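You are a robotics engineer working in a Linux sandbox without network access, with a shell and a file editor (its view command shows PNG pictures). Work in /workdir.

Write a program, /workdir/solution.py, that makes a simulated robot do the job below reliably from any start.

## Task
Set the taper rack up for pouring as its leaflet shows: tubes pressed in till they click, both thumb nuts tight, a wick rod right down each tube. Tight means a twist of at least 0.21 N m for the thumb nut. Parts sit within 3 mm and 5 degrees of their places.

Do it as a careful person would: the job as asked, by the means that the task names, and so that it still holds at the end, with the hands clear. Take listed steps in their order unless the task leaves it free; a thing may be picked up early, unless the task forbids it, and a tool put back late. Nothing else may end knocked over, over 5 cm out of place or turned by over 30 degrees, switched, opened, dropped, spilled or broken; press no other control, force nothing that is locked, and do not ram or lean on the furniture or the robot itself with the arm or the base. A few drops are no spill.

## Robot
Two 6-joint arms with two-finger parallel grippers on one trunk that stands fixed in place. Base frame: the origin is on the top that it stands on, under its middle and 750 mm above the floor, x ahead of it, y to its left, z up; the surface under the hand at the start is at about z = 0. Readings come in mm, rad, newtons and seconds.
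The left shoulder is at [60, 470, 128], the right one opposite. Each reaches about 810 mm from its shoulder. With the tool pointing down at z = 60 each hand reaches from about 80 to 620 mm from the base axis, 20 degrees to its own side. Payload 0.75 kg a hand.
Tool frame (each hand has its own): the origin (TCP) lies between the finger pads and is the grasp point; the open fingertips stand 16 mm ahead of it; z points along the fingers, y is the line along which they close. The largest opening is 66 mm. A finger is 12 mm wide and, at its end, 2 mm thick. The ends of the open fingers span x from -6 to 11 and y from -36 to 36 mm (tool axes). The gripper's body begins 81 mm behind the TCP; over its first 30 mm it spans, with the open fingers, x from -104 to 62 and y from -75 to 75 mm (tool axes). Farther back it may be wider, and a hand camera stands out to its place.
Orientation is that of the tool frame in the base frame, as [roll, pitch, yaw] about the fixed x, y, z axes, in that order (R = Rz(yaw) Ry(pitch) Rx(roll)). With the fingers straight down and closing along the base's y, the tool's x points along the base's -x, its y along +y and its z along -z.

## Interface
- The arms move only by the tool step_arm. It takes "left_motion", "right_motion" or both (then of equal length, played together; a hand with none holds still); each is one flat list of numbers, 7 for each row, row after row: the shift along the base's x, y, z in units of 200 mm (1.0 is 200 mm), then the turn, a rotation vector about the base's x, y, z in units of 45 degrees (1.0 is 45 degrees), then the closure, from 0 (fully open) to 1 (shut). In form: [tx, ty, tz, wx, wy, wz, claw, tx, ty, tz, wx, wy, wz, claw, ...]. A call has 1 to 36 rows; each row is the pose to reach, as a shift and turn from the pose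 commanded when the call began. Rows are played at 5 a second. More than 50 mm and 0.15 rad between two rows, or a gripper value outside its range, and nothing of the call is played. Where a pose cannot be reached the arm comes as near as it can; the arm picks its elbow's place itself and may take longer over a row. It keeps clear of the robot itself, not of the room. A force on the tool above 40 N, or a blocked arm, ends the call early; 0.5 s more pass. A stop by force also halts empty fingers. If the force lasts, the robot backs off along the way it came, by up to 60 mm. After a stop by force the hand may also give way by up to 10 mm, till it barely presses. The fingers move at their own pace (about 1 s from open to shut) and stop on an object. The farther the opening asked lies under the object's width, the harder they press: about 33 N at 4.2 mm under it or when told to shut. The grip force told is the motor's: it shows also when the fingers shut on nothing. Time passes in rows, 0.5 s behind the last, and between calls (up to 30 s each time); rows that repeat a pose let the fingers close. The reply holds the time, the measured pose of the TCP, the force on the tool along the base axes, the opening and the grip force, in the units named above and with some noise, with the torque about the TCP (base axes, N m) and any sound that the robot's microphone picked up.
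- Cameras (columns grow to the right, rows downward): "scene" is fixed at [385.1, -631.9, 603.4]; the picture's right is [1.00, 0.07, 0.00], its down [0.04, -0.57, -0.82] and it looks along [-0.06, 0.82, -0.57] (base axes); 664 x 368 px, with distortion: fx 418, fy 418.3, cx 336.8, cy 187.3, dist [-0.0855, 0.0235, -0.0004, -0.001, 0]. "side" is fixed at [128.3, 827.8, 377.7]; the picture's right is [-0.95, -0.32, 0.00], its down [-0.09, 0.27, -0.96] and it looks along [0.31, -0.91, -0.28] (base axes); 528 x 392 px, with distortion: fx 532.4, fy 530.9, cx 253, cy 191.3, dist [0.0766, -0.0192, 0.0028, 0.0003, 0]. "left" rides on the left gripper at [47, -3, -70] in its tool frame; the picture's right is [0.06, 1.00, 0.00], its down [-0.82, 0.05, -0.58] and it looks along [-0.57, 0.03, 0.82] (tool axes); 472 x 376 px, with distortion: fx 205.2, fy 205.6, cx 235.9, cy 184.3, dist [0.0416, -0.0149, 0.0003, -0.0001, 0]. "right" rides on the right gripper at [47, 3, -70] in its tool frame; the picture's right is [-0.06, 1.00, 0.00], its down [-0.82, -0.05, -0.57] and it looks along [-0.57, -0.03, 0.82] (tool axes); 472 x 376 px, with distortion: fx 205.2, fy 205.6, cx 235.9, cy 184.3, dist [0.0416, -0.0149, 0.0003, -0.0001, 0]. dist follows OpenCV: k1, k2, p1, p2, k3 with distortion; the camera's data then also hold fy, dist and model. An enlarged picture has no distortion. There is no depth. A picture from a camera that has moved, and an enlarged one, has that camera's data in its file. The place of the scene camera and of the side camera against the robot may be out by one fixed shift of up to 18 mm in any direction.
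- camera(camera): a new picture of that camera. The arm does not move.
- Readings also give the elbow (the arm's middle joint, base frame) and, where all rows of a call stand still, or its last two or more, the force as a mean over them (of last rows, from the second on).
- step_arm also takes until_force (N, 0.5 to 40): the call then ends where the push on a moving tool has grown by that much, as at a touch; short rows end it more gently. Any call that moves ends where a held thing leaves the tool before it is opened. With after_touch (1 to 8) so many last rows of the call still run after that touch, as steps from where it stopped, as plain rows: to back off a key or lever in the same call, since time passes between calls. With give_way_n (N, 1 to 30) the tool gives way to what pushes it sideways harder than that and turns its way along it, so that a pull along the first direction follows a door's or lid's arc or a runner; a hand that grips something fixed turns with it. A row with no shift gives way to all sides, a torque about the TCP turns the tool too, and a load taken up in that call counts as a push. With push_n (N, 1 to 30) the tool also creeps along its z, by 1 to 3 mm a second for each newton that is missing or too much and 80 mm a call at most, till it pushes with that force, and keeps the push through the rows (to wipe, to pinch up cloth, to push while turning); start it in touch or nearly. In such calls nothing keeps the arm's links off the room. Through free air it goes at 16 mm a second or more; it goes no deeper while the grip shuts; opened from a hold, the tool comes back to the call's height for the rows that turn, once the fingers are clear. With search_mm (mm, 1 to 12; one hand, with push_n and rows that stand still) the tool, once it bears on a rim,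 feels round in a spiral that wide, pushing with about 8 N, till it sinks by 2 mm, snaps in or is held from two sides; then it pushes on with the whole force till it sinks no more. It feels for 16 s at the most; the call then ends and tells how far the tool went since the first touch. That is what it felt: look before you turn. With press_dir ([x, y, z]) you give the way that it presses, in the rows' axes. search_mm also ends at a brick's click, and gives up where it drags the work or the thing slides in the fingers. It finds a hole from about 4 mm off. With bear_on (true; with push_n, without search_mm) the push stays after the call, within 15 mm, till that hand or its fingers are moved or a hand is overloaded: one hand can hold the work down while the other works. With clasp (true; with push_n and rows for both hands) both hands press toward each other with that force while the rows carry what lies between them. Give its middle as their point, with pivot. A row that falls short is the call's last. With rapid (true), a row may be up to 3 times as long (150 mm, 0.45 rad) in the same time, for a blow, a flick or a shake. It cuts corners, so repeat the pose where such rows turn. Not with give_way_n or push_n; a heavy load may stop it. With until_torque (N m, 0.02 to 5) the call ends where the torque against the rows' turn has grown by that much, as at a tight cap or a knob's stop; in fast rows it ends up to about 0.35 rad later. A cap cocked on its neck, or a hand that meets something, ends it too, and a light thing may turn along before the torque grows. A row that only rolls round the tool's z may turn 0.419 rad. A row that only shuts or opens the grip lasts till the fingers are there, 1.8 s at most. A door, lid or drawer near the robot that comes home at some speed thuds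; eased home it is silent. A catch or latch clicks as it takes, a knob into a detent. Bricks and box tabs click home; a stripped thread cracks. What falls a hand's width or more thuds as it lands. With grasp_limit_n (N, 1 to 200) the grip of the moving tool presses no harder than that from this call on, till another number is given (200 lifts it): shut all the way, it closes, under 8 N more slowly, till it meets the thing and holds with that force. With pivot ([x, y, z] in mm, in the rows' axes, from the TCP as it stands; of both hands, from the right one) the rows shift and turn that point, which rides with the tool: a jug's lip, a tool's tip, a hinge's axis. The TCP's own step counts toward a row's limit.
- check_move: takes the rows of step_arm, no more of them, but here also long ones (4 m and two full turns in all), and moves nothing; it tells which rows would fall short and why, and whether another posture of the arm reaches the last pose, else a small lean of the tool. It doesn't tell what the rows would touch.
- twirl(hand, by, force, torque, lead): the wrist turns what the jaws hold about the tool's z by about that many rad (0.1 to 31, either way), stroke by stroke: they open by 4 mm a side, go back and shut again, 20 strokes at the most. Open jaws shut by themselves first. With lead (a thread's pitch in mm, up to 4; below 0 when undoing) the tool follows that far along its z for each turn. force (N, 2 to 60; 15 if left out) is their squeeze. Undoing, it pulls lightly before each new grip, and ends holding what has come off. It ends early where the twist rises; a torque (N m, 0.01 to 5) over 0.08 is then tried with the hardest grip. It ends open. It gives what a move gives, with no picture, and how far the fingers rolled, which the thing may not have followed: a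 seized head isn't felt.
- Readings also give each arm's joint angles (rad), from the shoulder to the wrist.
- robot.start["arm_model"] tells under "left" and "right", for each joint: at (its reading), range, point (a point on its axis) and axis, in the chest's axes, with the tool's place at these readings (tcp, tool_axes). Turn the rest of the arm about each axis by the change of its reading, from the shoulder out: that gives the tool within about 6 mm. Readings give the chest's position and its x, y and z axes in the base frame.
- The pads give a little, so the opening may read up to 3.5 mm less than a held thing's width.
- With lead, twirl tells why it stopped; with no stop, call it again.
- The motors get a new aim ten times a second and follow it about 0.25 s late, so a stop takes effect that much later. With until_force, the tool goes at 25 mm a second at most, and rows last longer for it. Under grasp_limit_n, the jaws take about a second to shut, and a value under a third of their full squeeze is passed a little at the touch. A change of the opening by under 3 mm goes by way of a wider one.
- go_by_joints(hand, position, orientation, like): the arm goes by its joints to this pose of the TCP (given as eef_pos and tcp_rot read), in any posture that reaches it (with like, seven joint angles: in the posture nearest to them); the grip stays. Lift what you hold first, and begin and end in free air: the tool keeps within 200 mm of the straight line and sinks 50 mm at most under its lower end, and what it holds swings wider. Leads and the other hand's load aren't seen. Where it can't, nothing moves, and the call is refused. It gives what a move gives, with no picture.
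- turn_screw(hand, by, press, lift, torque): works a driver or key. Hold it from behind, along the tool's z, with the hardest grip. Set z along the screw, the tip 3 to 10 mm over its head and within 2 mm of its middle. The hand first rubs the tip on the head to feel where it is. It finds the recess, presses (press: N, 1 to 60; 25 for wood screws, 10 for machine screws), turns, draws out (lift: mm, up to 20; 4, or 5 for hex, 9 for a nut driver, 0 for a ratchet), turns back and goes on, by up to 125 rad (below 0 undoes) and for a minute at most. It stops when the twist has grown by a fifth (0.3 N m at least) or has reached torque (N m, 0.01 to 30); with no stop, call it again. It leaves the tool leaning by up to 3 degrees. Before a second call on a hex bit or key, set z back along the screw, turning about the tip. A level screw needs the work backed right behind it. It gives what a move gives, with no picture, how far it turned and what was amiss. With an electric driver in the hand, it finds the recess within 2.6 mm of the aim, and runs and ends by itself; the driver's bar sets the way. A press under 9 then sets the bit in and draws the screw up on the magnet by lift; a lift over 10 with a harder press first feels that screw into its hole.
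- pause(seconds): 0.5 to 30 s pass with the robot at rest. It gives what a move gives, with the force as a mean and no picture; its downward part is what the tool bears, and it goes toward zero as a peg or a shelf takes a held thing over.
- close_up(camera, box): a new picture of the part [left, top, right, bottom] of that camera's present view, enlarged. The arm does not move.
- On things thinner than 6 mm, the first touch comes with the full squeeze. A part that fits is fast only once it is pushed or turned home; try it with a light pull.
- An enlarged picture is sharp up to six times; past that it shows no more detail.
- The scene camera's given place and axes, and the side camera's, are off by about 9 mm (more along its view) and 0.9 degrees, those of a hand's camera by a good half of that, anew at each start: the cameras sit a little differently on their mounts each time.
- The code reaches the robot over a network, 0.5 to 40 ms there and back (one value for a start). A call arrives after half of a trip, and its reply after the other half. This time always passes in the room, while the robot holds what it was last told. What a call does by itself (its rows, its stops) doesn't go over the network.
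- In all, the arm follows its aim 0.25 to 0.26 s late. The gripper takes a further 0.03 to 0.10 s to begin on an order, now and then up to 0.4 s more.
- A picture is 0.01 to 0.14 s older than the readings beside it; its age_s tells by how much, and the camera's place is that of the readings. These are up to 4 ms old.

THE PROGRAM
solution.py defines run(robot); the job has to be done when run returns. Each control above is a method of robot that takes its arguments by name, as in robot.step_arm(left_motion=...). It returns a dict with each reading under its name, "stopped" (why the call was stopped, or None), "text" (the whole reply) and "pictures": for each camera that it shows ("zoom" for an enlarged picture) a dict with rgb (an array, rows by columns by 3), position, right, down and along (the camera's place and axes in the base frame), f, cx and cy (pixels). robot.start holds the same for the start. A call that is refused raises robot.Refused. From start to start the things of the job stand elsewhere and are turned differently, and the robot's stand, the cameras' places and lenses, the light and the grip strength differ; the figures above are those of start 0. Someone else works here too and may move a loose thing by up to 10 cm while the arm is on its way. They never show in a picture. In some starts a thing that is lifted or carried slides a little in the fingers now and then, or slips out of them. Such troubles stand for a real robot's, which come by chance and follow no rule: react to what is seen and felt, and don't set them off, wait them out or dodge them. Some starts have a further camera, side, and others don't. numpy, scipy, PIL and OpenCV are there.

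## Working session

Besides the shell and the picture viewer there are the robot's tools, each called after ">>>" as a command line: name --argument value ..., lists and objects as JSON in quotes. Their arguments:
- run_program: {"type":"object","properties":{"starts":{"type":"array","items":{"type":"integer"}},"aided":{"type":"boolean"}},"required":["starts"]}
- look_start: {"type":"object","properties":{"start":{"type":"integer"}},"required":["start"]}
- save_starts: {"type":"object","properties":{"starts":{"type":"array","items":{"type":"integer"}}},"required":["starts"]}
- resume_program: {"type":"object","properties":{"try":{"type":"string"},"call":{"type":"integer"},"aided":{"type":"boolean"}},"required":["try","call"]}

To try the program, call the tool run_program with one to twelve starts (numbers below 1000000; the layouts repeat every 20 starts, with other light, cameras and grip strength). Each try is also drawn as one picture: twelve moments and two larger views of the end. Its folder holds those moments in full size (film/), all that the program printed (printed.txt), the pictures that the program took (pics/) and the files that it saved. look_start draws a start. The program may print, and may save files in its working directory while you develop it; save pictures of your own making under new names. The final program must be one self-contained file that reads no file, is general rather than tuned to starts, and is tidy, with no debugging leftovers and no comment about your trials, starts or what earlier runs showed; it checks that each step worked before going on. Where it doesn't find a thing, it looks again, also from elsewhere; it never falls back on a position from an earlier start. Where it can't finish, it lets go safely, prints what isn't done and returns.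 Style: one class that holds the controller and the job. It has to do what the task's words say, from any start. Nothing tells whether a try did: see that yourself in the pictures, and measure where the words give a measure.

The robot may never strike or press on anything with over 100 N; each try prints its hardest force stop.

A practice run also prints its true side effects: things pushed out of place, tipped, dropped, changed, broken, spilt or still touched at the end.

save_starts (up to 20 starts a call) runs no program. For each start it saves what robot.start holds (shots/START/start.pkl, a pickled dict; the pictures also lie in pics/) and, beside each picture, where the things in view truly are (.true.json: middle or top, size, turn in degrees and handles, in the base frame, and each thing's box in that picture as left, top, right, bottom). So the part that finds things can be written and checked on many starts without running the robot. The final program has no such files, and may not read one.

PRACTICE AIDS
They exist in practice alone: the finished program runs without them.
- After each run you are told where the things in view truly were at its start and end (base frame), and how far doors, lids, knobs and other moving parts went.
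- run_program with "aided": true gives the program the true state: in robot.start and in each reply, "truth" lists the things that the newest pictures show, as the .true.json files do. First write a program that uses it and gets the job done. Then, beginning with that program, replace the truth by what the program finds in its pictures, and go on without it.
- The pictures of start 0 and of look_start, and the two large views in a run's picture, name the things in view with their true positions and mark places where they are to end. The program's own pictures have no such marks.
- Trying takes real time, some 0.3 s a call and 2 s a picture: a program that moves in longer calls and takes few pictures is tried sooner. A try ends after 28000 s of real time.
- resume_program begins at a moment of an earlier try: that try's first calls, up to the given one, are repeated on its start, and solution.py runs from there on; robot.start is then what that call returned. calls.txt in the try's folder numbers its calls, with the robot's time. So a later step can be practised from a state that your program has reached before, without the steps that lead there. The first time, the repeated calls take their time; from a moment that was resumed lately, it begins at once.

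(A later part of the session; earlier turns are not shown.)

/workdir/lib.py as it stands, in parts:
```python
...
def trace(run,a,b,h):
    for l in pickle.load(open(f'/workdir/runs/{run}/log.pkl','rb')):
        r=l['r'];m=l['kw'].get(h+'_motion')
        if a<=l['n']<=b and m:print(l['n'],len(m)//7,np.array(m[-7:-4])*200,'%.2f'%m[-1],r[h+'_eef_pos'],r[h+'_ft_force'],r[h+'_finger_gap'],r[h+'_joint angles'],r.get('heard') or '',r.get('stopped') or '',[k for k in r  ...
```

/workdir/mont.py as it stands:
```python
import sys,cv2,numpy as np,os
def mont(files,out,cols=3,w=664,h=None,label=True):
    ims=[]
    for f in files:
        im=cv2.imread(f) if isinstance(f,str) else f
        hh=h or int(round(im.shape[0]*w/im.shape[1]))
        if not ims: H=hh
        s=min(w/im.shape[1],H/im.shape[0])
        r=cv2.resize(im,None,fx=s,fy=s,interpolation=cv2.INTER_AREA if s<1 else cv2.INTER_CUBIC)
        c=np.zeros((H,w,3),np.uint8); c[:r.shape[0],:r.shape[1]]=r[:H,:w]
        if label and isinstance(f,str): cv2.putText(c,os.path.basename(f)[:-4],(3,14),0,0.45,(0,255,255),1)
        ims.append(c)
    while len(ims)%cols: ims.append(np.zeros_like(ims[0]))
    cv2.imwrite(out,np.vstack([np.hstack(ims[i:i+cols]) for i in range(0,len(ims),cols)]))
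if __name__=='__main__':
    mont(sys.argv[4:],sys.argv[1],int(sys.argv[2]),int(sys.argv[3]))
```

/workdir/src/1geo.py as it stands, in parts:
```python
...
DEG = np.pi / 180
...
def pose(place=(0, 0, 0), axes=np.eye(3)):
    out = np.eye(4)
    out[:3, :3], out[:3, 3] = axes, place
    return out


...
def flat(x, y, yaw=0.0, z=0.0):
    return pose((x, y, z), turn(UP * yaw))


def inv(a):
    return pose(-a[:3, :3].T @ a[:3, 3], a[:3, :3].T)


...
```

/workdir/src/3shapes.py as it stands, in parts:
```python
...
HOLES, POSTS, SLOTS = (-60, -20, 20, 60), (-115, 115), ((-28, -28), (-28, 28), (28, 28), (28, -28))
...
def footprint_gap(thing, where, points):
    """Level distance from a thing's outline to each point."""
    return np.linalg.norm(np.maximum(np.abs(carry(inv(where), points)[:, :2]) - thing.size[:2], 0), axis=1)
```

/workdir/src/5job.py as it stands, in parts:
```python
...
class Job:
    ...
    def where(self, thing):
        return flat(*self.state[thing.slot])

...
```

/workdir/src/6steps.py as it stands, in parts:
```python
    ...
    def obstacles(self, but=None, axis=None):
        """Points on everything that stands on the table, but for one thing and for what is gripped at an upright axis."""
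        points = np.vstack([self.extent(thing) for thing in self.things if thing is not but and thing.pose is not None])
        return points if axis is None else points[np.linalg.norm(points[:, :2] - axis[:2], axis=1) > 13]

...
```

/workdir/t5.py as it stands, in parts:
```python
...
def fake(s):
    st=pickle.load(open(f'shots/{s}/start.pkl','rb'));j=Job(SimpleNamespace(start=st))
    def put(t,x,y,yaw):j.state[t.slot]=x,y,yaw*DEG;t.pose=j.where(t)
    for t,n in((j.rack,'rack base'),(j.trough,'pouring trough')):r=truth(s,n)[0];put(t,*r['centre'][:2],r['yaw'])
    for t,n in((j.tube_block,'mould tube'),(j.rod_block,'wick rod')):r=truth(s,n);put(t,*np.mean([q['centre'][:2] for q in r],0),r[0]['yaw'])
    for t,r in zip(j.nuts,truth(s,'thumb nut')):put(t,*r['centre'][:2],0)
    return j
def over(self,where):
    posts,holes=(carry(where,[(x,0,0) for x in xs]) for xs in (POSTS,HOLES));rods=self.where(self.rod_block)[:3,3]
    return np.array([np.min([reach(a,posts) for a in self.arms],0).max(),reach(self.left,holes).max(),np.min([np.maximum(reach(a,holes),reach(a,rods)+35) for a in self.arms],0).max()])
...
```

View /workdir/shots/12/pics/000_scene.png

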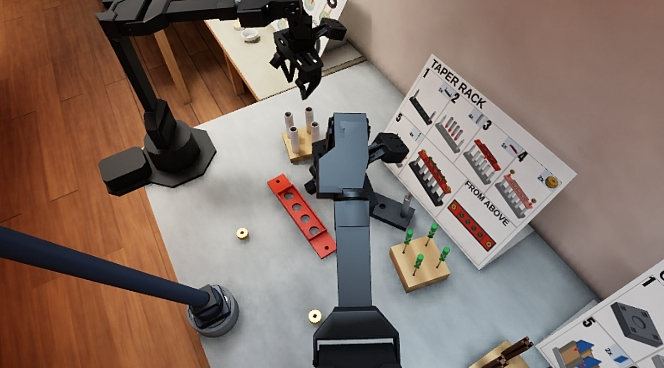

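```bash
cd /workdir; export OMP_NUM_THREADS=1 OPENBLAS_NUM_THREADS=1; python3 -c "
from lib import *
for a,b in((367,375),(385,388),(395,402),(424,429),(450,454)):trace('017_start0',a,b,'right');print()
" | cut -c1-175; grep -n "locate\|spot" runs/017_start0/out.txt | sed -n '/#349\|#35[0-9]/,$p' | cut -c1-150
```

```text
367 10 [118.03 219.74  -5.89] 1.00 [402.9, 124.6, 268.5] [-3.8, -6.9, -2.2] 9.9 [1.038, 0.653, 0.0, 0.733, 0.04, 0.81, 0.019]   ['truth']
368 2 [  3.52   4.85 -14.65] 1.00 [405.7, 130.0, 254.5] [-4.3, -7.5, -2.7] 9.9 [1.042, 0.759, 0.0, 0.55, 0.026, 0.96, 0.028]   ['truth']
369 8 [-3.75 -4.3   9.37] 1.00 [404.4, 128.3, 247.1] [5.9, 8.2, 1.9] 9.9 [1.04, 0.724, 0.0, 0.641, 0.04, 0.901, 0.024] pop  ['truth']
370 8 [ 1.14  1.58 -9.08] 1.00 [406.0, 130.6, 234.5] [2.5, 6.1, -0.5] 9.9 [1.042, 0.733, 0.0, 0.663, 0.031, 0.876, 0.026]   ['truth']
371 8 [-0.46 -0.72  3.52] 1.00 [405.3, 129.9, 241.2] [4.6, 8.1, 1.8] 9.9 [1.038, 0.728, 0.0, 0.654, 0.042, 0.883, 0.023]   ['truth']
372 8 [ 0.24 -0.02 -3.18] 1.00 [405.0, 129.7, 237.9] [5.3, 8.8, 1.5] 9.9 [1.04, 0.733, 0.0, 0.649, 0.035, 0.892, 0.024]   ['truth']
373 8 [  0.91  -0.13 -34.63] 1.00 [404.1, 129.1, 203.4] [3.8, 7.8, 0.9] 9.9 [1.04, 0.702, 0.0, 0.824, 0.045, 0.75, 0.016]   ['truth']
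374 11 [  2.44   1.32 -79.21] 1.00 [404.0, 127.0, 147.6] [0.8, 0.9, 1.5] 9.9 [1.038, 0.707, 0.0, 0.998, 0.056, 0.574, -0.005]   ['truth']
375 2 [0. 0. 0.] 0.61 [405.3, 126.1, 146.0] [-0.4, -2.0, -0.3] 26.1 [1.038, 0.709, 0.0, 1.0, 0.044, 0.574, 0.01]   ['truth']

385 8 [-1.1  -0.33 -1.23] 0.61 [378.0, -183.0, 162.2] [-0.2, -0.4, 0.9] 26.1 [0.733, -0.159, 0.0, 2.234, 0.017, 0.185, 0.009]   ['truth']
386 8 [ 0.6  -1.03 -1.13] 0.61 [378.3, -183.5, 159.9] [-0.5, -0.8, 1.2] 26.1 [0.728, -0.155, 0.0, 2.232, 0.051, 0.188, -0.021]   ['truth']
387 7 [  0.32  -0.77 -32.86] 0.61 [380.0, -184.9, 128.4] [0.6, 0.3, 2.1] 26.1 [0.724, -0.091, 0.0, 2.292, 0.103, 0.065, -0.073]   ['truth']
388 2 [0. 0. 0.] 1.00 [379.4, -185.8, 127.4] [0.4, 0.6, 1.8] 7.6 [0.724, -0.091, 0.0, 2.295, 0.106, 0.058, -0.073]   ['truth']

395 11 [132.1  229.7  -28.29] 1.00 [412.3, 93.5, 253.3] [-3.0, -6.2, -2.6] 7.6 [1.011, 0.604, 0.0, 0.815, 0.009, 0.883, 0.03]   ['truth']
396 2 [-7.7  -7.12 21.57] 1.00 [407.3, 91.4, 259.1] [4.7, 7.7, 1.7] 7.6 [1.012, 0.555, 0.0, 0.897, 0.021, 0.813, 0.026]   ['truth']
397 9 [  1.07  -0.8  -23.43] 1.00 [406.3, 89.1, 237.9] [3.5, 6.5, 1.1] 7.6 [1.012, 0.541, 0.0, 0.988, 0.021, 0.747, 0.023]   ['truth']
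398 8 [ 2.08  1.5  -2.23] 1.00 [409.3, 89.0, 234.7] [3.4, 5.6, 0.8] 7.6 [1.011, 0.55, 0.0, 0.981, 0.007, 0.747, 0.033]   ['truth']
399 8 [-0.93  1.6   0.97] 1.00 [408.4, 91.6, 235.0] [1.9, 3.4, -0.5] 7.6 [1.011, 0.559, 0.0, 0.965, 0.021, 0.757, 0.028]   ['truth']
400 8 [  0.65  -0.42 -42.34] 1.00 [405.8, 90.0, 196.9] [3.5, 5.5, 0.9] 7.6 [1.011, 0.55, 0.0, 1.108, 0.038, 0.621, 0.003]   ['truth']
401 10 [  3.33   0.79 -64.08] 1.00 [409.4, 87.7, 152.2] [-0.1, 0.0, 0.9] 7.6 [1.011, 0.578, 0.0, 1.206, 0.002, 0.499, 0.038]   ['truth']
402 2 [0. 0. 0.] 0.61 [410.1, 87.3, 150.0] [-0.9, -1.3, 0.5] 25.8 [1.011, 0.581, 0.0, 1.208, -0.003, 0.499, 0.044]   ['truth']

424 9 [  0.93   0.35 -24.2 ] 1.00 [411.0, 49.4, 235.8] [3.2, 4.4, 0.5] 10.4 [0.983, 0.457, 0.0, 1.093, -0.023, 0.808, 0.042]   ['truth']
425 8 [-0.56  1.56  0.39] 1.00 [411.5, 51.8, 236.2] [4.0, 5.3, 1.6] 10.4 [0.983, 0.461, 0.0, 1.091, -0.023, 0.798, 0.037]   ['truth']
426 8 [-1.07 -0.84 -0.01] 1.00 [410.4, 51.1, 236.0] [3.3, 5.4, 0.7] 10.4 [0.986, 0.461, 0.0, 1.087, -0.03, 0.808, 0.04]   ['truth']
427 8 [  2.08   1.94 -59.79] 1.00 [408.6, 49.9, 194.9] [-0.6, -0.5, 2.1] 10.4 [0.988, 0.461, 0.0, 1.223, -0.04, 0.674, 0.059]   ['truth']
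428 10 [  3.08  -0.02 -41.98] 1.00 [410.0, 50.9, 154.6] [-0.2, 1.1, 1.7] 10.4 [0.984, 0.49, 0.0, 1.314, -0.033, 0.548, 0.052]   ['truth']
429 2 [0. 0. 0.] 0.61 [410.1, 50.7, 153.9] [-0.2, -0.4, 1.9] 26.5 [0.984, 0.492, 0.0, 1.314, -0.031, 0.548, 0.051]   ['truth']

450 8 [  2.05  -1.07 -21.97] 1.00 [414.0, 11.0, 238.7] [5.1, 5.6, 1.0] 10.2 [0.937, 0.475, 0.0, 0.97, 0.0, 1.115, 0.026]   ['truth']
451 8 [-0.75  1.02 -1.57] 1.00 [412.1, 11.9, 235.7] [0.9, 1.5, -1.5] 10.2 [0.941, 0.471, 0.0, 0.984, -0.003, 1.105, 0.038]   ['truth']
452 8 [  1.91  -0.22 -35.45] 1.00 [411.7, 11.8, 202.1] [3.4, 5.0, 1.1] 10.2 [0.939, 0.461, 0.0, 1.115, 0.005, 0.984, 0.026]   ['truth']
453 11 [  2.75   0.17 -68.86] 1.00 [412.6, 9.2, 148.8] [-0.4, -0.6, 1.3] 10.2 [0.937, 0.478, 0.0, 1.264, -0.005, 0.827, 0.038]   ['truth']
454 2 [0. 0. 0.] 0.61 [412.6, 8.8, 147.0] [-1.0, -1.9, 0.3] 26.4 [0.937, 0.48, 0.0, 1.264, -0.005, 0.829, 0.038]   ['truth']

284:#353 t681 locate right rod block True 0.95 [ 411.55 -200.22   21.18] moved [ 0.01  0.07 -0.03 -0.09  0.4  -0.28]
285:#353 t681   spot 0.85 [-0.47 -1.18  0.   -2.12  0.91  0.11]
286:#353 t681   spot 0.83 [-1.02  0.66 -0.    1.32  1.82  0.04]
287:#353 t681   spot 0.82 [ 1.   -0.31 -0.   -0.47 -1.97 -0.03]
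288:#353 t681   spot 0.78 [ 1.19 -0.47 -0.   -0.98 -2.42  0.05]
289:#357 t687   spot 0.67 [-0.24 -0.53  0.    1.94 -2.36  2.39]
300:#365 t699 locate right rack True 0.84 [408.02  69.44  93.76] moved [-0.14 -0.16 -0.32  0.58 -1.84  1.98]
316:#379 t728 locate right rod block True 0.95 [ 411.72 -200.19   20.89] moved [ 0.    0.07 -0.26 -0.19 -0.08 -0.2 ]
317:#379 t728   spot 0.22 [ 2.27 -1.92 -0.   -3.33 -3.92  0.04]
318:#379 t728   spot 0.82 [-0.94  0.69  0.    1.36  1.68  0.07]
319:#379 t728   spot 0.90 [ 1.01 -0.42 -0.   -0.69 -1.91 -0.03]
320:#379 t728   spot 0.79 [ 1.22 -0.69 -0.   -1.28 -2.52  0.05]
321:#383 t733   spot 0.65 [ 0.17  0.11 -0.    0.52 -2.57  1.34]
330:#393 t749 locate right rack True 0.82 [408.66  69.51  93.69] moved [-0.07 -0.05 -0.08  0.32 -1.17  0.66]
344:#406 t773 locate right rod block True 0.95 [ 411.8  -200.32   21.05] moved [ 0.    0.1   0.19 -0.47 -0.19  0.05]
345:#406 t773   spot 0.27 [ 2.1  -2.52 -0.   -4.38 -3.59  0.04]
346:#406 t773   spot 0.31 [-0.89 -0.28 -0.   -0.44  1.53  0.01]
347:#406 t773   spot 0.88 [ 1.19 -0.35  0.   -0.48 -2.35 -0.03]
348:#406 t773   spot 0.80 [ 1.55 -0.8  -0.   -1.5  -3.08  0.02]
350:#410 t779   spot 0.75 [-0.15  0.01 -0.   -0.85 -1.44  1.81]
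359:#420 t795 locate right rack True 0.79 [408.15  69.74  93.8 ] moved [-0.03 -0.05  0.13  0.57  0.48  0.05]
373:#433 t819 locate right rod block True 0.93 [ 412.04 -200.54   20.88] moved [ 0.01  0.05 -0.16 -0.17 -0.32 -0.17]
374:#433 t819   spot 0.21 [ 1.75 -2.4   0.   -4.22 -3.01  0.01]
375:#433 t819   spot 0.30 [-1.22 -0.27  0.   -0.4   2.08 -0.  ]
376:#433 t819   spot 0.93 [ 1.18 -0.28  0.   -0.34 -2.35 -0.03]
377:#433 t819   spot 0.25 [-0.99 -4.44 -0.   -7.69  1.8  -0.1 ]
378:#437 t824   spot 0.81 [ 0.12 -0.12 -0.   -1.05 -1.31  1.8 ]
386:#446 t838 locate right rack True 0.77 [407.84  70.12  93.83] moved [ 0.04 -0.03  0.03  0.64  0.49 -0.13]
398:#459 t863 locate left rack True 0.73 [407.28  69.44  94.2 ] moved [ 0.04 -0.09  0.43 -0.29  0.85 -0.02]
```

```bash
cd /workdir; export OMP_NUM_THREADS=1 OPENBLAS_NUM_THREADS=1; mkdir -p old/src_017; cp src/* old/src_017/; cat > t8.py <<'E'
from t5 import *
for s in range(20):
    j=fake(s);rack=j.rack;here=j.where(rack);P=j.obstacles(but=rack);tm=[j.where(j.trough)[:3,3]]
    o=[s,over(j,here).round(),'gap %.0f tr %.0f'%(footprint_gap(rack,here,P).min(),footprint_gap(rack,here,tm)[0])]
    if over(j,here)[0]>538:
      for x in POSTS:
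        heel=here@pose((-1.1*x,0,0))
        for sg in(-1,1):
            T=lambda a:heel@flat(0,0,sg*a*DEG)@inv(heel)@here
            if over(j,T(5))[0]<over(j,here)[0]-6:
                o+=['\n    ']+['%d: %s g%.0f t%.0f |'%(sg*a,over(j,T(a)).round().astype(int),footprint_gap(rack,T(a),P).min(),footprint_gap(rack,T(a),tm)[0]) for a in(5,10,15,19)]
    print(*o)
E
python3 t8.py; python3 lay.py >/dev/null
```

```text
0 [554. 588. 704.] gap 55 tr 263 
     -5: [543 577 701] g52 t259 | -10: [534 564 700] g50 t253 | -15: [527 552 698] g40 t245 | -19: [524 541 698] g25 t237 |
1 [588. 618. 650.] gap 68 tr 180 
     -5: [568 616 645] g67 t179 | -10: [548 612 640] g52 t178 | -15: [530 608 636] g32 t175 | -19: [516 604 632] g18 t171 |
2 [524. 570. 647.] gap 24 tr 142
3 [534. 575. 676.] gap 34 tr 166
4 [537. 557. 697.] gap 26 tr 185
5 [528. 489. 667.] gap 37 tr 80
6 [579. 581. 699.] gap 43 tr 71 
     -5: [563 573 695] g43 t69 | -10: [549 564 692] g32 t66 | -15: [536 554 689] g18 t62 | -19: [528 546 688] g6 t59 |
7 [531. 575. 699.] gap 27 tr 155
8 [540. 552. 693.] gap 31 tr 129 
     -5: [529 541 691] g27 t117 | -10: [521 530 689] g21 t103 | -15: [515 518 688] g16 t88 | -19: [513 508 687] g11 t75 |
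9 [524. 507. 623.] gap 47 tr 193
10 [579. 587. 667.] gap 20 tr 84 
     -5: [560 583 662] g20 t78 | -10: [542 578 658] g20 t71 | -15: [525 572 655] g20 t63 | -19: [513 566 652] g20 t56 |
11 [557. 518. 706.] gap 33 tr 161 
     -5: [543 505 706] g29 t143 | -10: [527 493 706] g17 t123 | -15: [511 479 706] g3 t103 | -19: [497 468 706] g0 t86 |
12 [624. 585. 692.] gap 29 tr 73 
     -5: [604 581 687] g28 t71 | -10: [585 577 683] g16 t69 | -15: [567 572 678] g7 t66 | -19: [553 567 675] g7 t63 |
13 [554. 516. 655.] gap 27 tr 90 
     5: [539 503 669] g29 t90 | 10: [523 490 681] g32 t90 | 15: [506 476 694] g28 t88 | 19: [492 465 694] g13 t87 |
14 [541. 567. 679.] gap 37 tr 160 
     -5: [527 558 676] g30 t148 | -10: [516 549 673] g23 t135 | -15: [506 538 671] g15 t120 | -19: [501 530 670] g8 t108 |
15 [550. 502. 657.] gap 39 tr 196 
     -5: [540 494 657] g41 t195 | -10: [529 484 657] g40 t193 | -15: [517 474 657] g40 t188 | -19: [506 465 657] g44 t184 |
16 [532. 481. 707.] gap 47 tr 175
17 [520. 556. 691.] gap 23 tr 92
18 [555. 508. 697.] gap 31 tr 184 
     -5: [542 501 695] g30 t163 | -10: [532 492 692] g30 t140 | -15: [523 483 691] g23 t118 | -19: [518 475 690] g8 t100 |
19 [536. 590. 682.] gap 57 tr 142
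```

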